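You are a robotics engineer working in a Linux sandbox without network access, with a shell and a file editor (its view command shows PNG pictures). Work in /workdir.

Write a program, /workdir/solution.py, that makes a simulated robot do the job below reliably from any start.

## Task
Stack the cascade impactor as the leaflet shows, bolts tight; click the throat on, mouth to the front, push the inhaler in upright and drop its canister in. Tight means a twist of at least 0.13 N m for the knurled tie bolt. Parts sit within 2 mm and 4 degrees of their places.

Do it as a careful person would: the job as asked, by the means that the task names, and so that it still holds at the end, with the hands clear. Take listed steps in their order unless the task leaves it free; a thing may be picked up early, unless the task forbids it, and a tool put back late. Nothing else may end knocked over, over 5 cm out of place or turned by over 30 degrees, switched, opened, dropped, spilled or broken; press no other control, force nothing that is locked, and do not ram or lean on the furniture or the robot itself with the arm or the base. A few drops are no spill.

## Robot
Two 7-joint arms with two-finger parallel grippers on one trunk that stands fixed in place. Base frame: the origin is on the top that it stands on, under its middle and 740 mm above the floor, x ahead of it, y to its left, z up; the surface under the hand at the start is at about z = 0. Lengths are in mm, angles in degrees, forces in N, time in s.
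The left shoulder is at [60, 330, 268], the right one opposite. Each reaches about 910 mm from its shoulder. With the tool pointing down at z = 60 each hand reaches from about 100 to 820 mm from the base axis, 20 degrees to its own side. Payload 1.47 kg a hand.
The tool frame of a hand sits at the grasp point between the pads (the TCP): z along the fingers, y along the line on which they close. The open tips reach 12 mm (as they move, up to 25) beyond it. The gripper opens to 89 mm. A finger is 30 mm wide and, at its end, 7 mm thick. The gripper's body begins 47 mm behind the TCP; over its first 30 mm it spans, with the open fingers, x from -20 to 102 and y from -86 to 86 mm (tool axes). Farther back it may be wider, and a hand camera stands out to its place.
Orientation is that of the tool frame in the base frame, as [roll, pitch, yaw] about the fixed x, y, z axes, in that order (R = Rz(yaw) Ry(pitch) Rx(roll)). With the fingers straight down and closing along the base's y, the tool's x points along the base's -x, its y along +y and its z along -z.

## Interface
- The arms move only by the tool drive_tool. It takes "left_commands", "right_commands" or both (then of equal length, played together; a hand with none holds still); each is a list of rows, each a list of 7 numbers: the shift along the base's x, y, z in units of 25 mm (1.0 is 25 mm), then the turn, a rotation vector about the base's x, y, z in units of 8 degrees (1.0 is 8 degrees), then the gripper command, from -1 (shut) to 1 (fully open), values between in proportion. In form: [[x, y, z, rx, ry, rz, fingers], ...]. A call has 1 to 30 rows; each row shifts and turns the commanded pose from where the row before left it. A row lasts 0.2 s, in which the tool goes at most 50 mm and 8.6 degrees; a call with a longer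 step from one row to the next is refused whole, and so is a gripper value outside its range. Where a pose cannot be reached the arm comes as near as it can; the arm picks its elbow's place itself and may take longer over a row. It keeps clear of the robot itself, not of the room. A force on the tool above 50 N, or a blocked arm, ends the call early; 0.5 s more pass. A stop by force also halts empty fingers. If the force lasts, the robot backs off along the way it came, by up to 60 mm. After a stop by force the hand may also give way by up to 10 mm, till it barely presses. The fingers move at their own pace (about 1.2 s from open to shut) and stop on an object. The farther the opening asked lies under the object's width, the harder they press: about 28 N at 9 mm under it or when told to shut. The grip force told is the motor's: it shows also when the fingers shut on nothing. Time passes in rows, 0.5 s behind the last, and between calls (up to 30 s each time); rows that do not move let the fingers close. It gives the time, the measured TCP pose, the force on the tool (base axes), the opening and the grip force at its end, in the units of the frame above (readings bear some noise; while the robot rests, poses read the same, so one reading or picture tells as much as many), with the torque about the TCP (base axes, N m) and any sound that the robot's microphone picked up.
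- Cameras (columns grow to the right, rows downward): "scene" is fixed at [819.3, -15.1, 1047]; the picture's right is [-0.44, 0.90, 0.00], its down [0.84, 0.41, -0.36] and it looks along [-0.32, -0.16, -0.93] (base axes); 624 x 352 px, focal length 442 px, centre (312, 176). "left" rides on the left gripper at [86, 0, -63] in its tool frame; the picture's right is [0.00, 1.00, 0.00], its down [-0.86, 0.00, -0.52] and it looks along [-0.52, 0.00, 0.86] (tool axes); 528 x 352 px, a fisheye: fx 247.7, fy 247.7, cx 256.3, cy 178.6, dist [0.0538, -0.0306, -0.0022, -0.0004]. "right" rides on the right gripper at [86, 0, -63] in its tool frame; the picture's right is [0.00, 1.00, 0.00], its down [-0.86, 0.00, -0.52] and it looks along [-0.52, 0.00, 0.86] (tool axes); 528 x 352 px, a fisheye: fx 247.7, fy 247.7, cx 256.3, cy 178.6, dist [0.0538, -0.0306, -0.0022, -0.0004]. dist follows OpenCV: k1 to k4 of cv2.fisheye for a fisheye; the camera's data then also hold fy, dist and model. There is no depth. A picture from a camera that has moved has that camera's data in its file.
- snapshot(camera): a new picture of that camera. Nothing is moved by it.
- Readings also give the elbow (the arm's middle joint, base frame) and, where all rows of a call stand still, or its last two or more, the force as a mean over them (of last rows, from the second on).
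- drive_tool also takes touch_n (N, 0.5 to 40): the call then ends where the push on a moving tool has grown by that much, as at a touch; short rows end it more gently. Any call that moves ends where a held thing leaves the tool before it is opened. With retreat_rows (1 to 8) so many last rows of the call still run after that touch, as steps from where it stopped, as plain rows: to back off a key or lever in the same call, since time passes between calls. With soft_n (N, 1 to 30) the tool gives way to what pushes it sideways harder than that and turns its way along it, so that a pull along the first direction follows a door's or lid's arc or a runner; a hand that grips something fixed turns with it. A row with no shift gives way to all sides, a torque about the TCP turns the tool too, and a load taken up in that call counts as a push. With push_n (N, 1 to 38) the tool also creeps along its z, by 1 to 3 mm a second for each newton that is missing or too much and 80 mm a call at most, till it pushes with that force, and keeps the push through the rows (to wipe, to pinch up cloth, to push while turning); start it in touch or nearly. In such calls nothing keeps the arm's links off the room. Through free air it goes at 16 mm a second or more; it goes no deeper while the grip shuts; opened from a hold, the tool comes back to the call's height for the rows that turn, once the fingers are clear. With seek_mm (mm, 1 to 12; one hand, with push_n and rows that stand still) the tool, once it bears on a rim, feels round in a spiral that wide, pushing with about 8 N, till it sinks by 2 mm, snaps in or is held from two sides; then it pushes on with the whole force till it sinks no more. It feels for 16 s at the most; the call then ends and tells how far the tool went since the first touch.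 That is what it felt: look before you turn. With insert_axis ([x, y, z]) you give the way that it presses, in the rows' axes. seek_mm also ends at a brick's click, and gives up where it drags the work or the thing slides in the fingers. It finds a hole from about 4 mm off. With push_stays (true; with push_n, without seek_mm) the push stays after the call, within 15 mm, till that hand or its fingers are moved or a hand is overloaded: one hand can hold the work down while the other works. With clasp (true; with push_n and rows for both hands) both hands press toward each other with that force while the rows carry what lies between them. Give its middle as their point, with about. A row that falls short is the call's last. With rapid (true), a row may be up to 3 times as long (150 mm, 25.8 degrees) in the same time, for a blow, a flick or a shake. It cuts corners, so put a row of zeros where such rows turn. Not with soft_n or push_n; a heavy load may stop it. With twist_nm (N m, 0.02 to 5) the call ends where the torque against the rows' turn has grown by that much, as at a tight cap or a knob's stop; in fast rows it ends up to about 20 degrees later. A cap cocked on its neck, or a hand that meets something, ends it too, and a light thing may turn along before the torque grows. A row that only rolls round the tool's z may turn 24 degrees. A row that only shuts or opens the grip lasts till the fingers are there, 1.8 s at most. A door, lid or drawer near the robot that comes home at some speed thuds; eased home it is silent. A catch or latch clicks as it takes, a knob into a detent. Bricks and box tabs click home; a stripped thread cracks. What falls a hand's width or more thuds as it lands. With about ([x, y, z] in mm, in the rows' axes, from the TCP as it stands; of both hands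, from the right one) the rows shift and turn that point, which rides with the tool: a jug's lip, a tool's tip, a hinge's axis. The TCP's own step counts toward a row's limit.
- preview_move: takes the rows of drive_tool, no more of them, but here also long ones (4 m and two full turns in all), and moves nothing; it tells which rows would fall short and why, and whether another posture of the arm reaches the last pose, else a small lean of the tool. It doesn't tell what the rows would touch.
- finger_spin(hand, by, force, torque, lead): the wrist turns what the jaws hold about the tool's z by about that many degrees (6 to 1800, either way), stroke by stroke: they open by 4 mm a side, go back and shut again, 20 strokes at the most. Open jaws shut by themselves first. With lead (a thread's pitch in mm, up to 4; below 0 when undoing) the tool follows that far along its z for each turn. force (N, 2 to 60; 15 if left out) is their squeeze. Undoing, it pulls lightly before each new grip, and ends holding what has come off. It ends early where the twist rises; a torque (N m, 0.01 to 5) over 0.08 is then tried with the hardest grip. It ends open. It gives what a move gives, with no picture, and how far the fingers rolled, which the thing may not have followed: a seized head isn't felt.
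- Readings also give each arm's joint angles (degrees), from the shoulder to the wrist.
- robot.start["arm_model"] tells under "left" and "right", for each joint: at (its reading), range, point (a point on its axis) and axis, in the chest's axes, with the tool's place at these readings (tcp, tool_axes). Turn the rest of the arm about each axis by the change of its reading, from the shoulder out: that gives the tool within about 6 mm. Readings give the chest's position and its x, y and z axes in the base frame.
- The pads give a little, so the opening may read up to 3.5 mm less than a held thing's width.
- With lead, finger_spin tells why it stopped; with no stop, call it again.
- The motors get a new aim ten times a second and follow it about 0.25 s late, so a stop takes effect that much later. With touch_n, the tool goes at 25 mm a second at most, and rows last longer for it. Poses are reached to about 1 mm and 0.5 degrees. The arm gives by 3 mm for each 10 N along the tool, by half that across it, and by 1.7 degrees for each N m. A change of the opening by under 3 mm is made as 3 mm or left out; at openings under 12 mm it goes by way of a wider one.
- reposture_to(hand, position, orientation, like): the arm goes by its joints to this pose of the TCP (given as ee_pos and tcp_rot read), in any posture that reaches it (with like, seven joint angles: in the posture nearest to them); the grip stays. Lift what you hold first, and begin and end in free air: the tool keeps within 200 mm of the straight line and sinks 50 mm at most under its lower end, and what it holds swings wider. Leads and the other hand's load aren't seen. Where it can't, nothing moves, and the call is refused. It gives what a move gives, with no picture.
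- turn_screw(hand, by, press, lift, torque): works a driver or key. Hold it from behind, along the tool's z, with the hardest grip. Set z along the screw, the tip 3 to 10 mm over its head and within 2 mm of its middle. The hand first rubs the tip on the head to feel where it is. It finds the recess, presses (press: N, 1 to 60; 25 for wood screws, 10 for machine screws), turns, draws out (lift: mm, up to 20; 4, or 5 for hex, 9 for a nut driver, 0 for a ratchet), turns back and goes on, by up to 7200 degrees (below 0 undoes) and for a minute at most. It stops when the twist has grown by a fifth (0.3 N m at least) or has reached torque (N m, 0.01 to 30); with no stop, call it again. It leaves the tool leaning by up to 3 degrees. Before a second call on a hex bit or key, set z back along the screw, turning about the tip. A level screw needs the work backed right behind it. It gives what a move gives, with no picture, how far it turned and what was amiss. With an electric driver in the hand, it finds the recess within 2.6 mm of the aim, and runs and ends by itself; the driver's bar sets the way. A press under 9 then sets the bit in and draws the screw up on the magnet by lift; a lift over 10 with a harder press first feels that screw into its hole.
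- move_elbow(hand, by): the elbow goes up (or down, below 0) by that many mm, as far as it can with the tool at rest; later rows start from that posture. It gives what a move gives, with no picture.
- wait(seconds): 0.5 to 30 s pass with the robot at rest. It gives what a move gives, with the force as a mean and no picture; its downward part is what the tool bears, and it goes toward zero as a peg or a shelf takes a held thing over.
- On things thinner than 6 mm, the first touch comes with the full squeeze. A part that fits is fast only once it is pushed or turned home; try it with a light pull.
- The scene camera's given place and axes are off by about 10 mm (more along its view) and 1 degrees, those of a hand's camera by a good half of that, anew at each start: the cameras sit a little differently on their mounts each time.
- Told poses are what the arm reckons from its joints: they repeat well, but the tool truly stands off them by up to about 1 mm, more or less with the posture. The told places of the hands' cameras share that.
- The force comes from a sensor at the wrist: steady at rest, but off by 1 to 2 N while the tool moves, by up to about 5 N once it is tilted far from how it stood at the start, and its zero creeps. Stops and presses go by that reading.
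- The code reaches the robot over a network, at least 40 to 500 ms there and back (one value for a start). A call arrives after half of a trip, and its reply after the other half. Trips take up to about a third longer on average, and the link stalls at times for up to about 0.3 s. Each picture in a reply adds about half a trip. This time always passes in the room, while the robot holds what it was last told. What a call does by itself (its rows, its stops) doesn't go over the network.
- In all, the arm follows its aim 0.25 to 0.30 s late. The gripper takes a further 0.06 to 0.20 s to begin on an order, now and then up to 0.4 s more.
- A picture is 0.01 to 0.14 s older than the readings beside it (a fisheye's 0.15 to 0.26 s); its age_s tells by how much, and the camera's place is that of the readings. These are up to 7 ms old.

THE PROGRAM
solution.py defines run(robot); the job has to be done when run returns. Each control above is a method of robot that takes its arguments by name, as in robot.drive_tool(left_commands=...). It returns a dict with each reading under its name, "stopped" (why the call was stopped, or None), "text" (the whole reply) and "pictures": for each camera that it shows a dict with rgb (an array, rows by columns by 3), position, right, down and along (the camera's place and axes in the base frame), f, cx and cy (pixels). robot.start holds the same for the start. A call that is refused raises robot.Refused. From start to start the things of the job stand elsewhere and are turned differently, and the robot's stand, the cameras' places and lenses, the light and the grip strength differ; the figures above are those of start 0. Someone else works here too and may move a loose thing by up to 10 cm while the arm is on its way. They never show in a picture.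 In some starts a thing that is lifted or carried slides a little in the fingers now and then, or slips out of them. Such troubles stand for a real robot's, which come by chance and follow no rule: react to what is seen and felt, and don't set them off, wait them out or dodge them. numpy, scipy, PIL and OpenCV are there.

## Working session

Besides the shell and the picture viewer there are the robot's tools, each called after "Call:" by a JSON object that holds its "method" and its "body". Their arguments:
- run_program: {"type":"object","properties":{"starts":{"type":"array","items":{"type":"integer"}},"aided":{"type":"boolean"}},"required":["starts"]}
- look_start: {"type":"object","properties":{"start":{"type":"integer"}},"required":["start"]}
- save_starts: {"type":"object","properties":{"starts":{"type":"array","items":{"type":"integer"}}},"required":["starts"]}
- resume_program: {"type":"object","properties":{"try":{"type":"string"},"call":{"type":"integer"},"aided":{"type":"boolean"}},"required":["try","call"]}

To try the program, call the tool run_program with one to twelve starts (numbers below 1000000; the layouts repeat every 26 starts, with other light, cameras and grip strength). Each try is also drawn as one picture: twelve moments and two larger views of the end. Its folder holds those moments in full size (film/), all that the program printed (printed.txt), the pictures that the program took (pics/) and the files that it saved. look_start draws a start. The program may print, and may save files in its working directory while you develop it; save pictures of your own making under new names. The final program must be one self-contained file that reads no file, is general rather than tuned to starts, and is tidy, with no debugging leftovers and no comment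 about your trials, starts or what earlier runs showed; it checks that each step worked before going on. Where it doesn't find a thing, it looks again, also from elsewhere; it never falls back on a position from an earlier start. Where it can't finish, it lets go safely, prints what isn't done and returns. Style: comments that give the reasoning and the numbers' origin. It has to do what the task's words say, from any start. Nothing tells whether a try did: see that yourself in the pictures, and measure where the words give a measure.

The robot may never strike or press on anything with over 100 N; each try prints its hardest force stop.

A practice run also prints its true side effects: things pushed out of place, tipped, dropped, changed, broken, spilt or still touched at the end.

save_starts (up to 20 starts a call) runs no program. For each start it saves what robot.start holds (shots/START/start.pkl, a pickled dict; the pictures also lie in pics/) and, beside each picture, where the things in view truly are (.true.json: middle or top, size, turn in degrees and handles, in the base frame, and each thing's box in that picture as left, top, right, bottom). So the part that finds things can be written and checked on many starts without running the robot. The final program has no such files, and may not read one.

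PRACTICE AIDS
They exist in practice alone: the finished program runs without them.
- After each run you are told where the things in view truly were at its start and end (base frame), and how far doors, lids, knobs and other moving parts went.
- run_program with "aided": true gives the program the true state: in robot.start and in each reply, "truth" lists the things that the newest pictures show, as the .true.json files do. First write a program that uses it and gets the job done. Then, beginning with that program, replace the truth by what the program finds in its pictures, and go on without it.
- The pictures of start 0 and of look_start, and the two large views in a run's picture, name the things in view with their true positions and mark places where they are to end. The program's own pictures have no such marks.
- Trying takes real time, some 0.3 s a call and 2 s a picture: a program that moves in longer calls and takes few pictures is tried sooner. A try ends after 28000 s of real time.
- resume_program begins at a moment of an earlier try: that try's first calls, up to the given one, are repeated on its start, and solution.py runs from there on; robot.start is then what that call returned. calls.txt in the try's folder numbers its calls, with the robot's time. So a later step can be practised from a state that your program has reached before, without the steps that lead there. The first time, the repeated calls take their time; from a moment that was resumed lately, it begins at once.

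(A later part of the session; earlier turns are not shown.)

```bash
cd /workdir; cat src/a_*; cat src/b_*
```

```text
import colorsys
import contextlib
import functools
import itertools
import math
import time
from typing import NamedTuple

import cv2
import numpy as np
from scipy.ndimage import maximum_filter1d
from scipy.spatial.transform import Rotation

UP = np.array([0.0, 0.0, 1.0])


class Trouble(Exception):
    """A step did not work, and trying again has not helped."""


class Lost(Exception):
    """The part has left the fingers."""


class Slid(Exception):
    """How the part lies in the fingers is no longer known well enough."""


# ---------------------------------------------------------------------------
# Geometry (mm and degrees, in the base frame unless said otherwise)
# ---------------------------------------------------------------------------

def turn(vector):
    """The rotation matrix of a rotation vector."""
    return Rotation.from_rotvec(np.radians(vector)).as_matrix()


def turn_between(before, after):
    """The rotation vector that takes one orientation to another."""
    return np.degrees(Rotation.from_matrix(after @ before.T).as_rotvec())


def tipping(before, after):
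    """The rotation matrix that takes one direction to another by the shortest way."""
    return Rotation.align_vectors([after], [before])[0].as_matrix()


def heading(yaw):
    return np.array([math.cos(math.radians(yaw)), math.sin(math.radians(yaw)), 0.0])


def bearing(vector):
    return math.degrees(math.atan2(vector[1], vector[0]))


def wrap(angle, period=360):
    return (angle + period / 2) % period - period / 2


def length(vector):
    return float(np.linalg.norm(vector))


def apart(a, b):
    """The distance of two places as seen from above."""
    return math.hypot(a[0] - b[0], a[1] - b[1])


def at_height(place, z):
    return np.array([place[0], place[1], z], float)


def lattice(box, spacing):
    """Points spread through a box that is given by its three spans."""
    lines = [np.linspace(a, b, 1 + math.ceil(abs(b - a) / spacing)) for a, b in box]
    return np.stack(np.meshgrid(*lines), -1).reshape(-1, 3)


class Pose:
    def __init__(self, place, axes):
        self.place, self.axes = np.array(place, float), np.array(axes, float)

    @property
    def yaw(self):
        return bearing(self.axes[:, 1]) - 90

    @property
    def tilt(self):
        return math.degrees(math.acos(np.clip(self.axes[2, 2], -1, 1)))

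    def point(self, own):
        """Points of this pose's own frame, in the base frame."""
        return self.place + np.asarray(own, float) @ self.axes.T

    def own(self, point):
        return (point - self.place) @ self.axes

    def shifted(self, way):
        return Pose(self.place + way, self.axes)

    def __matmul__(self, inner):
        """A pose that is given in this one's frame, in the base frame."""
        return Pose(self.point(inner.place), self.axes @ inner.axes)

    @property
    def inverse(self):
        return Pose(self.own(np.zeros(3)), self.axes.T)

    def put(self, pose):
        self.place, self.axes = pose.place.copy(), pose.axes.copy()


def gap(a, b):
    """How far two poses are apart; a degree counts for what it is 45 mm away, 0.8 mm."""
    return max(length(a.place - b.place), 0.8 * length(turn_between(a.axes, b.axes)))


def upright(place, yaw=0.0):
    return Pose(place, turn(yaw * UP))


# ---------------------------------------------------------------------------
# The gripper
# ---------------------------------------------------------------------------

FULL_OPENING = 88.8
# The camera's side of the hand stands out, so it leans much farther the other way.
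LEAST_LEAN, MOST_LEAN = -40, 70


def attitude(yaw, lean=0.0):
    """The tool's orientation. At yaw 0 the fingers close along y and the camera rides on the
    -x side. A lean tips the wrist away from the camera's side, about the closing line."""
    return turn(yaw * UP) @ turn([0, lean, 0]) @ np.diag([-1.0, 1.0, -1.0])


def lean_of(axes):
    return math.degrees(math.atan2(axes[2, 0], -axes[2, 2]))


def tip_reach(opening):
    """How far the fingertips stand beyond the TCP: the fingers swing on an arc (measured)."""
    return float(np.interp(opening, [0, 10, 20, 28, 36, 54, 70, 89],
                           [24.4, 25.0, 25.2, 25.1, 24.4, 22.1, 18.7, 12.3]))


def finger_boxes(opening):
    """The blade, rib, knuckle and link of each finger, as spans along the tool's axes."""
    tip, inner = tip_reach(opening), opening / 2
    boxes = []
    for side in (-1, 1):
        boxes += [((-15, 15), (side * inner, side * (inner + 8)), (tip - 40, tip + 1)),
                  ((-9, 9), (side * inner, side * (inner + 16)), (tip - 40, tip - 8)),
                  ((-17, 17), (side * inner, side * (inner + 22)), (-50, tip - 31)),
                  ((-17, 17), (side * inner, side * 78), (-77, tip - 52))]
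    return boxes


@functools.cache
def hand_hull(opening):
    """Points that fill the hand, in the tool's frame. Its back was measured in pictures and by
    touch."""
    front = [((-20, 20), (-60, 60), (-77, -47)), ((20, 102), (-20, 20), (-90, -47))]  # and camera
    back = [((-60, 60), (-60, 60), (-150, -76)), ((-60, 60), (-70, 70), (-210, -150))]
    wrist = ((-95, 95), (-95, 95), (-290, -210))
    return np.vstack([lattice(box, 10) for box in finger_boxes(opening)] + [lattice(wrist, 32)]
                     + [lattice(box, 15) for box in front] + [lattice(box, 22) for box in back])


# ---------------------------------------------------------------------------
# Shapes: the edges that a camera sees of a thing, and the solids that hide edges
# ---------------------------------------------------------------------------

class Shape:
    """In the thing's own frame: z up from its foot, x to its front."""

    def __init__(self, edges=(), walls=(), rods=(), blocks=()):
        self.edges = np.reshape(edges, (-1, 9))    # a point on an edge, its direction, its rounding
        self.walls = np.reshape(walls, (-1, 4))    # y, z0, z1, r: outlines of upright cylinders
        self.rods = np.reshape(rods, (-1, 5))      # y, z0, z1, r0, r1: frustums, hollow if r < 0
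        self.blocks = np.reshape(blocks, (-1, 6))  # x0, x1, y0, y1, z0, z1: solid boxes

    def __add__(self, other):
        return Shape(np.vstack([self.edges, other.edges]), np.vstack([self.walls, other.walls]),
                     np.vstack([self.rods, other.rods]), np.vstack([self.blocks, other.blocks]))

    def moved(self, y=0.0, z=0.0):
        return Shape(self.edges + [0, y, z, *np.zeros(6)], self.walls + [y, z, z, 0],
                     self.rods + [y, z, z, 0, 0], self.blocks + [0, 0, y, y, z, z])

    def on_both_sides(self, y):
        return self.moved(y) + self.moved(-y)

    def hides(self, points, eye):
        """Which points have one of the solids between them and the eye."""
        rays = eye - points
        rays /= np.linalg.norm(rays, axis=1, keepdims=True)
        steps = np.r_[0.4, 1:12, 12:150:2.5]
        x, y, z = (points[:, None] + rays[:, None] * steps[:, None]).T
        inside = np.zeros(x.shape, bool)
        skin = 0.25  # an edge is not hidden by the solid that it lies on
        for middle, z0, z1, r0, r1 in self.rods:
            radius = r0 + (r1 - r0) * (z - z0) / (z1 - z0) - skin
            within = (z > z0) & (z < z1 - skin) & (x * x + (y - middle) ** 2 < radius ** 2)
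            inside = inside | within if r0 > 0 else inside & ~within
        for x0, x1, y0, y1, z0, z1 in self.blocks:
            inside |= ((x > x0 + skin) & (x < x1 - skin) & (y > y0 + skin) & (y < y1 - skin)
                       & (z > z0) & (z < z1 - skin))
        return inside.any(axis=0)

    @property
    def top(self):
        return max([*self.rods[:, 2], *self.blocks[:, 5]])

    @property
    def body(self):
        return Shape(rods=self.rods, blocks=self.blocks)

    def solids(self):
        """The corners of each solid."""
        circle = np.array([heading(angle) for angle in range(0, 360, 15)])
        return ([np.vstack([r0 * circle + [0, y, z0], r1 * circle + [0, y, z1]])
                 for y, z0, z1, r0, r1 in self.rods]
                + [np.array([*itertools.product(*box.reshape(3, 2))]) for box in self.blocks])

    def corners(self):
        return np.vstack(self.solids)

    def middle(self):
        return (self.corners.min(axis=0) + self.corners.max(axis=0)) / 2

    @property
    def radius(self):
        return np.linalg.norm(self.corners - self.middle, axis=1).max()

    def all_edges(self, eye):
        """The points, directions and roundings of its edges and of its walls' outlines."""
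        edges = [self.edges]
        for y, z0, z1, r in self.walls:
            way = eye - [0, y, 0]
            spread = math.degrees(math.acos(r / max(r, apart(way, (0, 0)))))
            for side in (-spread, spread):
                foot = [0, y, 0] + r * heading(bearing(way) + side)
                edges.append(line(foot + z0 * UP, foot + z1 * UP).edges)
        return np.hsplit(np.vstack(edges), 3)

    def seen_from(self, eye):
        """The points and directions of the edges that are in plain sight from there."""
        points, directions, roundings = self.all_edges(eye)
        # A rounded edge shows only as an outline, where the line of sight grazes it.
        radii = np.linalg.norm(roundings, axis=1) / math.sqrt(2)
        across = np.cross(directions, eye - points)
        across /= np.linalg.norm(across, axis=1, keepdims=True)
        bulges = np.sum(across * roundings, axis=1)
        shown = (np.abs(bulges) >= 0.9 * radii) & ~self.hides(points, eye)
        points = points - roundings + across * np.copysign(radii, bulges)[:, None]
        return points[shown], directions[shown]


def line(start, end, spacing=3.0):
    start, way = np.array(start, float), np.subtract(end, start)
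    shares = np.linspace(0.1, 0.9, max(3, round(length(way) / spacing)))
    return Shape([[*(start + share * way), *(way / length(way)), 0, 0, 0] for share in shares])


def outline(corners, spacing=3.0):
    return sum((line(a, b, spacing) for a, b in zip(corners, corners[1:] + corners[:1])), Shape())


def ring(r, z):
    angles = np.linspace(0, 360, max(16, round(1.8 * r)), endpoint=False)
    return Shape([[*(r * heading(a) + z * UP), *heading(a + 90), 0, 0, 0] for a in angles])


def rod(r, z0, z1, top_r=None):
    return Shape(rods=[0, z0, z1, r, top_r or r])


def post(r, z0, z1):
    """A rod whose sides show against what lies behind it."""
    return rod(r, z0, z1) + Shape(walls=[0, z0, z1, r])


def hollow(r, z0, z1):
    return rod(-r, z0, z1)


def rectangle(x0, x1, half, z, spacing=3.0):
    return outline([(x0, -half, z), (x1, -half, z), (x1, half, z), (x0, half, z)], spacing)


def block(x0, x1, half, z0, z1):
    return Shape(blocks=[x0, x1, -half, half, z0, z1])


def cuboid(x0, x1, half, z0, z1, radius):
    """A box with rounded edges. A rounding leads from the middle of the curve to the corner."""
    uprights = (line((x, y, z0), (x, y, z1), 2) for x in (x0, x1) for y in (-half, half))
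    shape = sum(uprights, block(x0, x1, half, z0, z1) + rectangle(x0, x1, half, z0, 2)
                + rectangle(x0, x1, half, z1, 2))
    points, directions, roundings = np.hsplit(shape.edges, 3)
    roundings += radius * np.sign(points - [(x0 + x1) / 2, 0, (z0 + z1) / 2]) * (directions == 0)
    return shape


def slab(depth, width, top, spacing):
    """A dark plate lying on the table."""
    sides = (-depth / 2, depth / 2, width / 2)
    return block(*sides, -1, top) + rectangle(*sides, top, spacing) + rectangle(*sides, 0, spacing)


# The sizes below were measured on the parts, in calibrated close views and with the gripper.
BOARD_TOP = 8.0
POST_Y = 43.0      # the two posts of the base, and the cone's ears over them
FIRST_LEVEL = 20.0  # the ring on the base, where the stack begins
STAGE_RISE = 18.0  # what each stage adds to the stack

BOARD = slab(248, 253, BOARD_TOP, 10)  # one is 248 mm wide, the other 258
BASE = (slab(90, 130, 14, 5) + rectangle(30.3, 42.8, 25.5, 14)  # the plate and its yellow label
        + ring(27.2, 19.6) + rod(27, 0, FIRST_LEVEL)
        + (ring(8, 52) + post(8, 14, 52)).on_both_sides(POST_Y))
FILTER = ring(16.9, 11.2) + ring(18, 0) + post(18, 0, 11)
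CUP = ring(18.4, 12) + ring(18, 0) + post(18, 0, 12) + hollow(16.7, 8.6, 12) + ring(16.7, 8.6)
STAGE = (ring(27.1, 3.3) + ring(27.1, 17.8) + post(27, 0, 18)  # the coloured band
         + ring(22.8, 18) + ring(22.8, 21.3) + rod(22.8, 0, 21.3)  # the spigot
         + ring(27.2, 0) + ring(24.8, 0) + hollow(24.8, 0, 15.7) + ring(24.8, 15.4))  # underneath
EARS = sum((line((x, y * 26, z), (x, y * 50, z)) for x in (-11.5, 11.5) for y in (-1, 1)
            for z in (6, 14)), block(-11.5, 11.5, 54.6, 6, 14))
CONE = (ring(27.2, 0) + ring(27.2, 14) + rod(27, 0, 14) + rod(27, 13.7, 22.5, 15)
        + ring(15, 22.5) + post(15, 22.5, 36.4) + ring(15, 36.4) + ring(11.2, 36.4)  # the neck
        + EARS + line((-7, 0, 14), (7, 0, 14)).on_both_sides(54.6)
        + (ring(4.5, 14) + ring(3.2, 6)).on_both_sides(POST_Y) + ring(23, 0))
BOLT_HEAD = ring(10.6, 120.2) + ring(10.6, 106) + post(10.6, 106, 120.2)
BOLT = BOLT_HEAD + ring(2.7, 0) + post(2.7, 0, 100)
SLEEVE = ring(7.3, 57) + post(7.3, 0, 57)  # what a bolt stands in on its board
THROAT = (cuboid(-14.9, 17.3, 15, 17, 52.2, 1.7) + ring(9, 4) + post(9, 4, 17)
          + cuboid(17.3, 36.1, 16.2, 21.9, 49.8, 3.8))  # the mouth
SOCKET = rod(13.5, 0, 17)  # what the throat stands in on its board
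MOUTHPIECE = cuboid(-30.2, 0, 10.6, 4.7, 20.2, 3.2) + outline(  # and its black opening
    [(-30.2, -7.9, 6.8), (-30.2, 7.9, 6.8), (-30.2, 7.9, 16.6), (-30.2, -7.9, 16.6)], 2)
INHALER_RIM = ring(14.5, 56.2) + ring(12.4, 56.2) + post(14.5, 32, 56.2)
INHALER = INHALER_RIM + ring(14.5, 0) + post(14.5, 0, 32) + MOUTHPIECE
CANISTER = (ring(10.2, 0) + rod(10.2, 0, 8) + post(11.7, 8, 54.2) + ring(11.7, 54.2)
            + ring(11.7, 42.6))  # the label's blue band
LEAFLET = sum((block(-200, -step, 212, 0, 1.73 * (step + 14)) for step in range(0, 154, 14)),
              Shape())  # it leans back from its foot, at 60 degrees
TRUNK = rod(56, 0, 40) + rod(45, 0, 130)  # the robot's own
MAST_RADIUS = 22  # the bar that rises from it, too high to pass over


class Thing(Pose):
    """A shape at a pose."""

    def __init__(self, shape, pose):
        super().__init__(pose.place, pose.axes)
        self.shape = shape

    @property
    def middle(self):
        return self.point(self.shape.middle)

    @property
    def corners(self):
        return self.point(self.shape.corners)

    @property
    def top(self):
        return self.corners[:, 2].max()

    def edges_for(self, view, screens=()):
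        """The points and directions of the edges that this view should show."""
        points, directions = self.shape.seen_from(self.own(view.eye))
        points, directions = self.point(points), directions @ self.axes.T
        shown = view.shows(points)
        for screen in screens:
            shown[shown] = ~screen.shape.hides(screen.own(points[shown]), screen.own(view.eye))
        return points[shown], directions[shown]


class Relief:
    """How high some things stand over each square millimetre round the robot."""

    HALF = 1200

    def __init__(self, things):
        solids = [thing.point(corners) for thing in things for corners in thing.shape.solids]
        self.outlines = sorted(((corners[:, 2].max(), cv2.convexHull(self.cells(corners)))
                                for corners in solids), key=lambda outline: outline[0])
        self.maps = {}

    def cells(self, points):
        return np.int32(points[..., :2] + self.HALF + 0.5)

    def heights(self, points, margin=0):
        """The greatest height within that margin of each point."""
        if margin not in self.maps:
            self.maps[margin] = np.zeros((2 * self.HALF, 2 * self.HALF), np.float32)
            for top, corners in self.outlines:
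                cv2.fillConvexPoly(self.maps[margin], corners, top)
                cv2.polylines(self.maps[margin], [corners], True, top, 2 * margin + 1)
        cells = self.cells(points)
        return self.maps[margin][cells[..., 1], cells[..., 0]]

    def headroom(self, points, margin=0):
        """How far the points could come straight down."""
        return float(np.min(points[:, 2] - self.heights(points, margin)))

    def crowding(self, points):
        """A cost for points that come down close by things, and a great one for each that hits."""
        cost = 0
        for margin, toll in ((7, 2), (5, 7), (3, 16), (1, 39)):
            points = points[points[:, 2] < self.heights(points, margin) + 1]
            if not len(points):
                return cost
            cost += toll
        return cost + 150 * np.sum(points[:, 2] < self.heights(points) + 1)
```

```bash
cd /workdir; cat src/c_*; cat src/d_*
```

```text
# ---------------------------------------------------------------------------
# Pictures, and fitting shapes to them
# ---------------------------------------------------------------------------

class View:
    """A picture with its camera. The views of a hand share that hand's mount correction:
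    a shift and a turn in the camera's own axes."""

    def __init__(self, picture, mount=None):
        self.rgb = picture["rgb"].astype(np.float32)
        self.tone = np.sqrt(self.rgb + 4)  # evens out the grain between dark and bright
        smooth = cv2.blur(self.tone, (1, 3))
        self.grain = np.median(np.linalg.norm(np.diff(smooth, axis=1), axis=2))
        self.told_eye = np.array(picture["position"], float)
        self.told_axes = np.array([picture[key] for key in ("right", "down", "along")], float)
        self.focal = np.array([picture["f"], picture.get("fy", picture["f"])])
        self.centre = np.array([picture["cx"], picture["cy"]])
        self.dist = picture.get("dist")
        self.mount = np.zeros(6) if mount is None else mount
        self.clear = np.zeros(self.rgb.shape[:2], np.uint8)
        self.clear[4:-4, 4:-4] = 1

    @property
    def eye(self):
        return self.told_eye + self.mount[:3] @ self.told_axes

    @property
    def axes(self):
        return turn(self.mount[3:]).T @ self.told_axes

    def lens(self, rays):
        """Pixels of rays that are given in the camera's axes."""
        if self.dist is None:
            scale = 1 / np.maximum(rays[..., 2], 1e-6)
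        else:
            off = np.maximum(np.hypot(rays[..., 0], rays[..., 1]), 1e-9)
            angle = np.minimum(np.arctan2(off, rays[..., 2]), 1.5)
            scale = angle * np.polyval([*self.dist[::-1], 1], angle * angle) / off
        return self.centre + self.focal * rays[..., :2] * scale[..., None]

    def pixels(self, points):
        return self.lens((points - self.eye) @ self.axes.T)

    def mask_gripper(self, tool, opening):
        """Leaves out the lens's dark rim and what the fingers cover."""
        rows, columns = np.indices(self.clear.shape)
        self.clear[np.hypot(columns - self.centre[0], rows - self.centre[1]) > 250] = 0
        for box in finger_boxes(opening):
            pixels = self.pixels(tool.point(lattice(box, 15)))
            cv2.fillConvexPoly(self.clear, cv2.convexHull(np.int32(pixels)), 0)

    def sample(self, image, pixels, method=cv2.INTER_LINEAR):
        grid = np.float32(pixels if pixels.ndim == 3 else pixels[None])
        if not grid.size:
            return np.zeros(pixels.shape[:-1] + image.shape[2:], image.dtype)
        values = cv2.remap(image, grid, None, method)
        return values if pixels.ndim == 3 else values[0]

    def shows(self, points):
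        return self.sample(self.clear, self.pixels(points), cv2.INTER_NEAREST) > 0

    def colours(self, points):
        """The colours at those of the points that are in the picture."""
        return self.sample(self.rgb, self.pixels(points[self.shows(points)]))

    def edge_offsets(self, pixels, normals, reach):
        """How far along each normal the likeliest edge lies, in pixels; NaN where none does."""
        steps = np.arange(-reach - 1.5, reach + 1.6, 0.25)
        across = pixels[:, None] + normals[:, None] * steps[:, None]
        along = (normals[:, ::-1] * [-1, 1])[:, None]
        profile = sum(self.sample(self.tone, across + k * along, cv2.INTER_CUBIC)
                      for k in (-1, 0, 1)) / 3
        slope = np.linalg.norm(profile[:, 4:] - profile[:, :-4], axis=2)
        before, here, after, steps = slope[:, :-2], slope[:, 1:-1], slope[:, 2:], steps[3:-3]
        peak = (here >= before) & (here > after) & (here > 0.1 + 2.5 * self.grain)
        merit = peak * np.sqrt(here) * np.exp(-(steps / reach) ** 2)
        best = np.arange(len(pixels)), merit.argmax(axis=1)
        bend = np.minimum(before[best] - 2 * here[best] + after[best], -1e-6)
        offsets = steps[best[1]] + 0.125 * (before[best] - after[best]) / bend
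        return np.where(merit[best] > 0, offsets, np.nan)

    def misses(self, thing, reach, screens=()):
        """For each shown edge point of a thing: the point, how far the picture's edge lies from
        it in pixels, and by how many pixels it would go that way per mm of motion."""
        points, directions = thing.edges_for(self, screens)
        pixels = self.pixels(points)
        motion = np.stack([self.pixels(points + 0.1 * axis) - pixels for axis in np.eye(3)], 2) * 10
        along = np.einsum("npk,nk->np", motion, directions)
        normals = along[:, ::-1] * [-1, 1] / (np.linalg.norm(along, axis=1, keepdims=True) + 1e-9)
        # The shapes are good to half a millimetre; from close by, that counts as one pixel.
        unit = max(1, 0.5 * self.focal[0] / length(thing.point(thing.shape.top * UP) - self.eye))
        return (points, self.edge_offsets(pixels, normals, reach * unit) / unit,
                np.einsum("npk,np->nk", motion, normals) / unit)


# Freedoms of a fit: rows of a shift (mm) and a turn (degrees) about the thing's place.
SLIDE = np.eye(6)[[0, 1]]
SLIDE_AND_TURN = np.eye(6)[[0, 1, 5]]
SHIFT = np.eye(6)[[0, 1, 2]]
FREE = np.eye(6)
MOUNT_DOUBT = np.array([6, 6, 6, 0.6, 0.6, 0.6])  # how far a hand's camera sits off its told place


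def fit(views, thing, freedoms, reaches=(6, 4, 2, 1.5), screens=()):
    """Moves a thing till its edges lie on the pictures' edges. Returns how well they then do."""
    fit_together([(views, thing)], freedoms, reaches, screens)
    return agreement(views, thing, screens)


def fit_together(scenes, freedoms, reaches, screens=(), mount=None):
    """Fits several things, each to its own views; a mount, if given, is corrected along with
    them. Each round looks for edges within the next reach (pixels) and solves with weights that
    let stray edges count for little."""
    starts = 6 + len(freedoms) * np.arange(len(scenes) + 1)
    for reach in reaches:
        rows, wanted = [], []
        if mount is not None:  # what the pictures leave open stays as the robot tells it
            rows.append(np.eye(6, starts[-1]) * reach / MOUNT_DOUBT[:, None])
            wanted.append(-mount * reach / MOUNT_DOUBT)
        for (views, thing), start in zip(scenes, starts):
            for view in views:
                points, offsets, pull = view.misses(thing, reach, screens)
                row = np.zeros((len(points), starts[-1]))
                twist = np.radians(np.cross(points - thing.place, pull))
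                row[:, start:start + len(freedoms)] = np.hstack([pull, twist]) @ freedoms.T
                if mount is not None:
                    row[:, :3] = -pull @ view.axes.T
                    row[:, 3:6] = -np.radians(np.cross(points - view.eye, pull)) @ view.axes.T
                rows.append(row[np.isfinite(offsets)])
                wanted.append(offsets[np.isfinite(offsets)])
        rows, wanted, step = np.vstack(rows), np.concatenate(wanted), np.zeros(starts[-1])
        for _ in range(12):
            weighted = rows.T / (1 + ((wanted - rows @ step) / (0.25 * reach)) ** 2)
            step = np.linalg.solve(weighted @ rows + 0.1 * np.eye(len(step)), weighted @ wanted)
        if mount is not None:
            mount += step[:6]
        for (_, thing), start in zip(scenes, starts):
            motion = step[start:start + len(freedoms)] @ freedoms
            thing.place = thing.place + motion[:3]
            thing.axes = turn(motion[3:]) @ thing.axes


def borne_out(views, thing, screens=()):
    """For each shown edge point of a thing, whether its picture has an edge within a pixel."""
    return np.abs(np.concatenate([view.misses(thing, 1.5, screens)[1] for view in views])) < 1


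def agreement(views, thing, screens=()):
    """The share of a thing's edges that the pictures bear out."""
    borne = borne_out(views, thing, screens)
    return borne.sum() / max(len(borne), 12)


# ---------------------------------------------------------------------------
# Finding things
# ---------------------------------------------------------------------------

class Map:
    """A square of the table as seen from above; rows run along y, columns along x."""

    def __init__(self, middle, radius, border, cell):
        span = np.arange(-radius - border, radius + border, cell)
        self.xy = np.stack(np.meshgrid(middle[0] + span, middle[1] + span), -1)
        self.cell, self.inside = cell, self.near(middle, radius)

    def near(self, place, radius):
        return np.linalg.norm(self.xy - place[:2], axis=2) < radius

    def paint(self, view, image, z):
        """A picture laid onto the level plane at z, and where it shows that plane."""
        pixels = view.pixels(np.dstack([self.xy, np.full(self.xy.shape[:2], z)]))
        return view.sample(image, pixels), np.float32(view.sample(view.clear, pixels) > 0)


def mean_under(image, stencil):
    return cv2.filter2D(image, -1, np.float32(stencil / np.abs(stencil).sum()),
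                        borderType=cv2.BORDER_CONSTANT)


class Ground(Map):
    """The colours round a place, by which the large things are found roughly: the boards and the
    base are dark, the base's label is yellow, and the leaflet is pale but not the table's hue."""

    def __init__(self, views, middle, radius):
        super().__init__(middle, radius, 240, 4)
        sums = seen = 0
        for view in views:
            rgb, shown = self.paint(view, view.rgb, BOARD_TOP)
            red, green, blue = cv2.split(rgb + 8)
            dimness = np.log(np.percentile(view.rgb[..., 1], 85) / green)
            pale = np.clip((0.7 - dimness) / 0.25, -1, 1)  # a board is a third as bright
            yellowness = np.minimum(red / 1.15, green) / blue * (red > green)
            redness = np.log(red / green)
            redness -= np.percentile(redness[pale * shown > 0.5], 15)
            paper = np.minimum((redness - 0.14) / 0.05, (1.1 - dimness) / 0.2)
            sums += shown * np.array([pale, np.clip(2 * (yellowness - 1.6), 0, 1),
                                      np.clip(paper, -1, 1)])
            seen += shown
        self.pale, self.yellow, self.paper = sums / np.maximum(seen, 1)

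    def rate(self, shape, ahead, aside):
        """How well a shape fits at each place, up to 1: the strips on either side of its outline
        are compared. `ahead` and `aside` are the places of a stencil's cells in its frame."""
        _, depth, _, width, _, _ = shape.blocks[0]
        if shape is LEAFLET:  # only its foot lies on the table
            outside = np.maximum(ahead, aside - width)
            return mean_under(self.paper, -np.sign(outside) * (outside < 24) * (ahead > -24))
        outside = np.maximum(np.abs(ahead) - depth, aside - width)
        scores = mean_under(self.pale, np.sign(outside) * (np.abs(outside) < 14))
        if shape is BASE:
            label = (np.abs(ahead - 36.5) < 6) & (aside < 25)
            return 0.7 * scores + 0.5 * mean_under(self.yellow, label)
        return scores

    def find(self, shape, others=()):
        """The likeliest place of a shape away from the others, as a thing, and its score."""
        allowed = np.all([self.inside] + [~self.near(other.place, 170) for other in others], axis=0)
        span = np.arange(-240, 241, self.cell)
        x, y = np.meshgrid(span, span)
        found = []
        for yaw in range(-180, 180, 6) if shape is BASE else range(-69, 70, 3):
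            cos, sin, _ = heading(yaw)
            scores = self.rate(shape, x * cos + y * sin, np.abs(y * cos - x * sin)) * allowed
            cell = np.unravel_index(scores.argmax(), scores.shape)
            found.append((Thing(shape, upright(at_height(self.xy[cell], 0), yaw)), scores[cell]))
        return max(found, key=lambda candidate: candidate[1])


def level_edges(shape, up):
    """Those edges of a shape that lie about level and show from above, when `up` is the upward
    direction in its frame."""
    eye = shape.middle + 320 * up
    points, directions, roundings = shape.all_edges(eye)
    kept = ~shape.hides(points, eye) & (np.abs(directions @ up) < 0.65)
    return (points - 0.3 * roundings)[kept], directions[kept]


class Area(Map):
    """Some views of a round stretch of the table, laid onto level planes at many heights. An edge
    lies at the same place in all the views on the plane of its own height only."""

    def __init__(self, arm, views, middle, radius, cell):
        super().__init__(middle, radius, 72, cell)
        self.arm, self.views = arm, views
        self.levels = np.arange(-8, 300, 2 * cell)
        self.edges = np.zeros((len(self.levels), *self.inside.shape), np.complex64)
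        self.painted = set()
        self.weights = 1  # what the edges at each place count for
        blurs = [0.4 * cell * view.focal[0] / length(middle - view.eye) for view in views]
        self.tones = [cv2.GaussianBlur(view.tone, (0, 0), blur) for view, blur in zip(views, blurs)]

    def blur(self, image, mm):
        return cv2.GaussianBlur(image, (0, 0), mm / self.cell)

    def discount(self, relief):
        """Lets the edges of the things that are known count for half."""
        heights = relief.heights(self.xy, 3)
        rims = heights > cv2.erode(heights, np.ones((1 + 6 // self.cell,) * 2))
        self.weights = np.where(rims | (heights > BOARD_TOP), 0.5, 1)

    def paint_edges(self, level):
        """How the edges run on a plane, as a complex number of twice their normal's angle: near 1
        in size where all the views show the same clear edge. Shadows beside one count less."""
        field = seen = 0
        for view, tone in zip(self.views, self.tones):
            tone, shown = self.paint(view, tone, self.levels[level])
            down, across = np.gradient(self.blur(tone, 1), self.cell, axis=(0, 1))
            squares, energy = (across + 1j * down) ** 2, np.sum(across ** 2 + down ** 2, axis=2)
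            shown = cv2.erode(shown, np.ones((5, 5)))
            field += shown * squares.sum(axis=2) / (energy + 0.15 * self.blur(energy, 5) + 0.08)
            seen += shown
        self.edges[level] = self.weights * field / np.maximum(seen, 2)
        self.painted.add(level)

    def match(self, points, directions, cells):
        """The best of some cells for the origin of these edges, and their scores of up to 1. The
        edges are tried in three lots, and each lot weeds out most of the cells."""
        rises, rows, columns = np.int32(np.round(points[:, ::-1] / self.cell / [2, 1, 1])).T
        size = len(self.xy)
        levels = np.arange(cells.min() // size ** 2, cells.max() // size ** 2 + 1)
        levels = np.clip(np.add.outer(levels, np.unique(rises)), 0, len(self.levels) - 1)
        for level in set(levels.flat) - self.painted:
            self.paint_edges(level)
        steps = (rises * size + rows) * size + columns
        along = np.exp(-2j * np.arctan2(directions[:, 1], directions[:, 0]))
        # The commonest direction counts for less, or a long shape would fit any straight edge.
        shares = 1 / (1 + 0.9 * (along * along.mean().conjugate()).real)
        weights, scores = np.complex64(-along * shares / shares.sum()), 0
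        for lot, kept in enumerate((len(cells) // 8 + 300, len(cells) // 64 + 300, 300)):
            lookups = cells[:, None] + steps[lot::3]
            scores = scores + (self.edges.take(lookups, mode="clip") @ weights[lot::3]).real
            best = np.argpartition(-scores, min(kept, len(cells) - 1))[:kept]
            cells, scores = cells[best], scores[best]
        return cells, scores

    def sightings(self, kind, ups, allowed):
        """Poses of a part by its edges, the likeliest first. `ups` are the directions of its frame
        that may point up. `allowed` tells for each height and place whether it may have its foot
        there: the point under its middle, level with its lowest."""
        shape, cells, found = kind.shape, np.flatnonzero(allowed & self.inside), []
        for up in ups:
            foot = shape.middle + up * np.min((shape.corners - shape.middle) @ up)
            points, directions = level_edges(shape, up)
            sparse = slice(None, None, 1 + len(points) // (120 // self.cell))
            points, directions = points[sparse] - foot, directions[sparse]
            tipped = tipping(up, UP)
            period = kind.period if abs(up[2]) > 0.999 else 360
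            # From one yaw to the next, its far ends move by three cells.
            step = math.degrees(3 * self.cell / np.hypot(*(points @ tipped.T).T[:2]).max())
            for yaw in np.arange(0, period or 1, step):
                axes = turn(yaw * UP) @ tipped
                best, scores = self.match(points @ axes.T, directions @ axes.T, cells)
                found += [(score, cell, axes, foot) for score, cell in zip(scores, best)
                          if score > 0.25]
        marks, taken = 30 * np.eye(3)[[0, 2] if kind.period else [2]], []
        for score, cell, axes, foot in sorted(found, key=lambda sighting: -sighting[0]):
            level, row, column = np.unravel_index(cell, self.edges.shape)
            place = at_height(self.xy[row, column], self.levels[level]) - axes @ foot
            thing = Thing(shape, Pose(place, axes))
            ends = thing.middle + np.vstack([marks, -marks]) @ axes.T
            if all(np.abs(ends - other).max() > 12 for other in taken):  # not the same again
                taken.append(ends)
                yield thing, score

    def bears_out(self, thing, patches):
        """Whether those patches of a thing that show have their colours."""
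        for patch in patches:
            points, seen = patch.points.edges[:, :3], []
            for view in self.views:
                hidden = thing.shape.hides(points, thing.own(view.eye))
                seen.extend(view.colours(thing.point(points[~hidden])) / self.arm.grey)
            if (len(seen) > 4 and patch.tilts[0] <= thing.tilt <= patch.tilts[1]
                    and colour_name(np.percentile(seen, 20, axis=0)) not in patch.colours):
                return False
        return True


# Hue, saturation and brightness as multiples of the boards' grey, which takes the light out of
# them; measured on the parts, in the darkest fifth of a patch.
COLOURS = {"black": (35, 0.25, 0.42), "grey": (30, 0.2, 1.0), "pale": (30, 0.17, 3.0),
           "table": (77, 0.28, 2.9), "red": (5, 0.78, 1.6), "orange": (20, 0.8, 1.9),
           "yellow": (45, 0.77, 2.0), "green": (126, 0.55, 1.1), "teal": (201, 0.62, 1.4),
           "blue": (225, 0.58, 1.3), "purple": (282, 0.49, 1.1)}


def colour_name(rgb):
    def spot(hue, saturation, value):
        return saturation * heading(hue) + 0.25 * math.log(value + 0.01) * UP

    hue, saturation, value = colorsys.rgb_to_hsv(*rgb)
    seen = spot(360 * hue, saturation, value)
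    return min(COLOURS, key=lambda name: length(spot(*COLOURS[name]) - seen))
```

```bash
cd /workdir; cat src/e_*; cat src/f_*
```

```text
# ---------------------------------------------------------------------------
# An arm
# ---------------------------------------------------------------------------

# From the arm's model; the wrist's place is in the tool's frame.
UPPER_ARM, FOREARM, WRIST = 297.7, 351.2, (0, 0, -246.8)
REACH = UPPER_ARM + FOREARM


def camera_pose(picture):
    axes = np.transpose([picture[key] for key in ("right", "down", "along")])
    return Pose(picture["position"], Rotation.from_matrix(axes).as_matrix())


class Arm:
    """The readings, the camera and the moves of one arm."""

    def __init__(self, robot, side):
        self.robot, self.side = robot, side
        self.read(robot.start)
        self.camera = self.tool.inverse @ camera_pose(robot.start["pictures"][side])
        self.sign = 1 if side == "left" else -1
        self.shoulder = np.array(robot.start["chest position"]) + [60, 330 * self.sign, 0]
        self.asked = FULL_OPENING
        self.mount = np.zeros(6)
        self.grey = None  # the boards' colour as this camera gives it
        self.held = None  # the part in the fingers
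        self.grip = None  # its pose in the tool's frame
        self.held_width = 0.0

    def reading(self, name):
        return np.array(self.reply[f"{self.side}_{name}"], float)

    def read(self, reply):
        self.reply = reply
        axes = Rotation.from_euler("xyz", self.reading("tcp_rot"), degrees=True).as_matrix()
        self.tool = Pose(self.reading("ee_pos"), axes)

    @property
    def opening(self):
        return float(self.reading("opening"))

    @property
    def heard(self):
        """Whether a catch took during the last call."""
        return any(sound in str(self.reply.get("heard")) for sound in ("snap", "click"))

    def twist(self):
        """The torque about the upright, at rest."""
        self.stand(3)
        return self.reading("ft_torque")[2]

    def outward_yaw(self, place):
        """The yaw with the camera on the far side; the wrist rolls as far either way from it."""
        return bearing(place - self.shoulder) + 180

    def roll(self, pose):
        return wrap(pose.yaw - self.outward_yaw(pose.place))

    def roll_now(self):
        """Like roll, but beyond half a turn too: the last joint tells which way it has gone."""
        joint = self.sign * self.reading("joint angles")[6]
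        return joint + wrap(self.roll(self.tool) - joint)

    def posture(self, pose):
        """The span from the shoulder to the wrist, and how far the wrist is bent and rolled, with
        the elbow on top. In the arm's model the wrist's joint lies 76 mm beside the tool's axis,
        and the forearm's axis runs 12.75 degrees under the line from the elbow to it."""
        behind, along = pose.point(WRIST) - self.shoulder, pose.axes[:, 2]
        aside = behind - (behind @ along) * along
        for _ in range(4):
            wrist = behind - 76 * aside / length(aside)
            span = length(wrist)
            cosine = (span ** 2 + FOREARM ** 2 - UPPER_ARM ** 2) / (2 * span * FOREARM)
            pitch = math.asin(wrist[2] / span) - math.acos(min(cosine, 1)) - math.radians(12.75)
            forearm = math.cos(pitch) * heading(bearing(wrist)) + math.sin(pitch) * UP
            aside = forearm - (forearm @ along) * along
        return span, math.degrees(math.acos(forearm @ along)), bearing(aside @ pose.axes)

    def within_reach(self, pose, spare):
        """The pose, drawn toward the shoulder till the arm has that much of its reach to spare."""
        while self.posture(pose)[0] > REACH - spare and apart(pose.place, self.shoulder) > 300:
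            pose = pose.shifted(5 * heading(self.outward_yaw(pose.place)))
        return pose

    def look(self):
        time.sleep(0.5)  # the arm is still settling, and a picture is up to 0.26 s old
        picture = self.robot.snapshot(camera=self.side)["pictures"][self.side]
        self.tool = camera_pose(picture) @ self.camera.inverse
        view = View(picture, self.mount)
        view.mask_gripper(self.tool, self.opening)
        view.tool = self.tool  #DEV
        return view

    def drive(self, steps, **options):
        """Plays rows of a shift and a turn each. Returns why they were stopped, if they were."""
        fingers = 2 * self.asked / FULL_OPENING - 1
        rows = [[*map(float, step / [25, 25, 25, 8, 8, 8]), fingers] for step in np.array(steps)]
        for first in range(0, len(rows), 30):
            commands = {f"{self.side}_commands": rows[first:first + 30]}
            self.read(self.robot.drive_tool(**commands, **options))
            if self.reply["stopped"] or "out of reach" in self.reply["text"]:
                break
        if self.reply["stopped"] or self.reply.get("heard"): trace("   stop", str(self.reply["stopped"]).replace("the force on the tool changed by as much as was asked; the commanded pose now lies on the row's line, as far along as the tool got", "touch"), self.reply.get("heard"), self.opening)  #DEV
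        if self.held:
            self.held.put(self.tool @ self.grip)
            if self.opening < 0.8 * self.held_width:
                self.held = None
                raise Lost
        return self.reply["stopped"]

    def stand(self, rows=1, **options):
        return self.drive(np.zeros((rows, 6)), **options)

    def set_opening(self, opening):
        self.asked = opening
        self.stand()

    def shift(self, way, pace=30.0, **options):
        count = max(1, math.ceil(length(way) / pace))
        return self.drive([[*np.divide(way, count), 0, 0, 0]] * count, **options)

    def way_to(self, goal, pace):
        """Poses along a straight line, a row apart, rolling the way that the wrist has room. It
        has little while the tool leans far, so the tool is righted for the way."""
        def stop(pose, roll):
            yaw = self.outward_yaw(pose.place) + roll
            return np.r_[pose.place, yaw, turn_between(attitude(0), turn(-yaw * UP) @ pose.axes)]

        stops = [stop(self.tool, self.roll_now()), stop(goal, self.roll(goal))]
        if math.hypot(apart(*stops), stops[1][3] - stops[0][3]) > 20:
            stops[1:1] = [np.r_[end[:4], end[4:] * 25 / max(length(end[4:]), 25)] for end in stops]
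        way = stops[:1]
        for start, end in zip(stops, stops[1:]):
            count = math.ceil(max(length((end - start)[:3]) / pace, length((end - start)[3:]) / 8))
            way.extend(np.linspace(start, end, count + 1)[1:])
        return [Pose(step[:3], turn(step[3] * UP) @ turn(step[4:]) @ attitude(0)) for step in way]

    def follow(self, poses, pace, **options):
        """Goes through some poses, at most pace mm a row."""
        steps = []
        for before, after in zip(poses, poses[1:]):
            step = np.r_[after.place - before.place, turn_between(before.axes, after.axes)]
            count = math.ceil(max(length(step[:3]) / pace, length(step[3:]) / 8.5, 1))
            steps += [step / count] * count
        return self.drive(steps or np.zeros((1, 6)), **options)

    def move(self, goal, pace, **options):
        return self.follow(self.way_to(goal, pace), pace, **options)

    def go(self, goal, within=4.0, pace=40.0):
        """Moves through free air, and makes sure of having arrived."""
        for _ in range(3):
            stopped = self.move(goal, pace)
            if stopped:
                raise Trouble(f"the {self.side} arm was stopped: {stopped}")
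            if gap(self.tool, goal) < within:
                return
        if gap(self.tool, goal) > within + 1.5:
            raise Trouble(f"the {self.side} arm does not reach {goal.place.round()}")

    def let_go(self, room):
        self.held = None
        self.set_opening(min(self.opening + room, FULL_OPENING))

    def lift_elbow(self):
        """Left to itself the elbow drifts aside and down, till the forearm meets the leaflet.
        The fifth joint reads about 0 while the elbow is on top."""
        if abs(self.reading("joint angles")[4]) > 20:
            before = self.reading("joint angles")  #DEV
            self.read(self.robot.move_elbow(hand=self.side, by=200))
            trace("   elbow", self.side, before.round(), self.reading("joint angles").round(), self.reply["stopped"])  #DEV


# ---------------------------------------------------------------------------
# The parts
# ---------------------------------------------------------------------------

ANY_WAY = tuple(range(0, 360, 15))
ON_END = turn([90, 0, 0])


class Hold(NamedTuple):
    """Where the pads can take a part, whichever way it lies."""
    middle: tuple                 # the point between them
    width: float
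    twists: tuple = ()            # the tool's yaws against the part's; none if it is round there
    axes: np.ndarray = np.eye(3)  # ON_END: they close along its axis instead


class Patch(NamedTuple):
    """Some points on a part, and the names that their colour may have at some tilts of it."""
    points: Shape
    colours: set
    tilts: tuple = (0, 180)


class Kind(NamedTuple):
    name: str
    shape: Shape
    patches: list
    holds: list              # for when it has fallen; the rest is for when it stands
    width: float             # the opening that is read with it in the fingers
    tips: float              # how far over its foot the fingertips hold it
    period: int = 0          # it looks the same after this turn; 0 if it is round
    twists: tuple = ANY_WAY  # the tool's yaws against its own in which it is held
    ahead: float = 0.0       # how far in front of its axis it is held
    stand: Shape = None      # what it stands in, if it cannot by itself


def metal(points):
    """Bare metal is pale only while it faces up; else it mirrors what lies about."""
    return Patch(points, {"pale"}, (0, 20))


def round_holds(z, width, height):
    return [Hold((0, 0, z), width), Hold((0, 0, height / 2), height, (0, 180), ON_END)]


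def stage_kind(colour):
    return Kind(f"{colour} stage", STAGE, [Patch(ring(25.2, 18) + ring(27, 12), {colour})],
                round_holds(10.5, 53.5, 22), 53.5, 4)


STAGE_KINDS = [stage_kind(c) for c in ("purple", "blue", "green", "yellow", "orange", "red")]
FILTER_KIND = Kind("filter", FILTER, [metal(ring(10, 11.2)), Patch(ring(18, 4), {"black"})],
                   round_holds(6, 36, 11.5), 36, 6)
CUP_KIND = Kind("cup", CUP, [metal(ring(10, 8.7))], round_holds(6, 36, 12), 36, 6)
# Tipped over onto its neck and shoulder, it can be taken only across a corner of an ear.
EAR_HOLDS = [Hold((0, y, 10), 22.3, (90, 270), turn([0, tip, 0]))
             for y in (-44, 44) for tip in (-43, 43)]
CONE_KIND = Kind("cone", CONE, [metal(ring(13, 36.4))],
                 [Hold((0, 0, 7), 54, (90, 270)), Hold((0, 0, 30), 30), *EAR_HOLDS],
                 54, 4, 180, (90, 270))
BOLT_KIND = Kind("bolt", BOLT, [Patch(ring(6, 120.2), {"black", "grey"})],
                 [Hold((0, 0, 113), 21.8), Hold((0, 0, 80), 5)], 21.8, 107.5, stand=SLEEVE)
ROUND_MOUTH = (rectangle(22, 31, 10, 49.8) + rectangle(22, 31, 10, 21.9)
               + line((26, 0, 26), (26, 0, 46), 1).on_both_sides(16.2))
THROAT_KIND = Kind("throat", THROAT, [Patch(ROUND_MOUTH, {"red", "orange"})],
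                   [Hold((1, 0, 38), 30, (0, 180)), Hold((10.6, 0, 38), 51, (90, 270))],
                   30, 25, 360, (0, 180), stand=SOCKET)
# Held with the camera over its mouthpiece, and a little forward so that the fingers stay off
# the throat.
INHALER_KIND = Kind("inhaler", INHALER, [Patch(ring(14.4, 40) + ring(14.4, 50), {"teal", "blue"})],
                    round_holds(40, 28.3, 56), 28.3, 8, 360, (0,), 3)
# Only the band on its label tells its ends apart.
CANISTER_KIND = Kind("canister", CANISTER,
                     [metal(ring(6, 54.3)), Patch(ring(11.7, 46.5), {"teal", "blue"}, (20, 160))],
                     round_holds(35, 22.7, 54.5), 22.7, 42)


class Grasp(Pose):
    """The tool's pose in a part's frame, given by the middle of its fingertips. The slant is its
    lean while the part stands, or lies on a side."""

    def __init__(self, tips, axes, width, slant, toll):
        super().__init__(tips - tip_reach(width) * axes[:, 2], axes)
        self.width, self.slant, self.toll = width, slant, toll


class Part(Thing):
    def __init__(self, kind):
        super().__init__(kind.shape, upright(np.zeros(3)))
        self.kind = kind
        self.found = False
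        self.standing = True  # upright on a board or the table
        self.finder = None    # the arm that found it
        self.origin = None    # the pose from which it was taken

    @property
    def freedoms(self):
        return SLIDE if self.standing and not self.kind.period else SLIDE_AND_TURN

    @property
    def ups(self):
        """Directions in its frame, so that one is about upward however it has fallen."""
        for tilt in range(0, 181, 15):
            count = 4 * math.ceil(5 * heading(tilt)[1] - 0.01) or 1
            for side in np.arange(0, self.kind.period or 1, 360 / count):
                yield turn(side * UP) @ turn([0, tilt, 0]) @ UP

    def standing_grasps(self):
        """Upright ones are best. A leaning finger's corner dips, so it holds higher."""
        kind = self.kind
        for twist, lean in itertools.product(kind.twists, range(-24, 25, 6)):
            tips = [kind.ahead * (1 + abs(lean) / 8), 0,
                    kind.tips + 15 * abs(math.sin(math.radians(lean)))]
            yield Grasp(tips, attitude(twist, lean), kind.width, lean, (lean / 7) ** 2)

    def fallen_grasps(self):
        """All those that close about level. Near the table, only a corner of the pads may get
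        at the part; it is better held deep in their middle."""
        for rank, hold in enumerate(self.kind.holds):
            twists = hold.twists or bearing(self.axes[2]) + np.array(ANY_WAY)
            for twist, slant in itertools.product(twists, range(0, 360, 10)):
                axes = hold.axes @ attitude(twist, slant)
                lean = lean_of(self.axes @ axes)
                cant = math.degrees(math.asin(np.clip(self.axes[2] @ axes[:, 1], -1, 1)))
                if LEAST_LEAN <= lean <= MOST_LEAN and abs(cant) < 25:
                    toll = 5 * rank + ((lean - 15) / 20) ** 2 + (cant / 4) ** 2
                    for aside, depth in itertools.product((-11, -6, 0, 6, 11), (0, 3, 7, 12)):
                        yield Grasp(hold.middle + axes @ [aside, 0, depth], axes, hold.width, slant,
                                    toll + (aside / 6) ** 2 + ((12 - depth) / 4) ** 2)


class Seat:
    """Where a part belongs: a place in the frame of its host, with a way out from it. The part
    is lined up by a picture `far` mm out, and goes on by touch from `near` mm out."""

    def __init__(self, host, place, far, near, way=UP, facing=None, sag=None):
        self.host, self.far, self.near = host, far, near
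        self.place, self.way = np.array(place, float), np.array(way, float)
        self.facing = facing  # about which yaw of the tool, against the host's, it is in sight
        self.sag = sag        # how the part moves once it is let go
        self.spin = 0.0       # the part's yaw against the host's

    def pose(self, out=0.0):
        """The part's pose that many mm before it is home."""
        return self.host @ upright(self.place + out * self.way, self.spin)

    def hover(self):
        return self.pose(self.far)

    def rest(self):
        return self.pose() @ self.sag if self.sag else self.pose()

    @property
    def inward(self):
        return -self.host.axes @ self.way

    def short_of(self, part):
        """How many mm the part still has to go."""
        return float((self.host.own(part.place) - self.place) @ self.way)

    def poses_for(self, part, grasp):
        """The poses in which a part that is held so can be put in."""
        for spin in range(0, 360, part.kind.period or 15):
            if self.facing is None or abs(wrap(spin + grasp.yaw - self.facing)) < 46:
                yield self.host @ upright(self.place, spin)

    def has(self, part):
        """Whether the part is in its place, as the task measures it."""
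        rest = self.rest()
        yaw = wrap(part.yaw - rest.yaw, part.kind.period) if part.kind.period else 0
        return length(part.place - rest.place) < 2 and max((rest.inverse @ part).tilt, abs(yaw)) < 4
```

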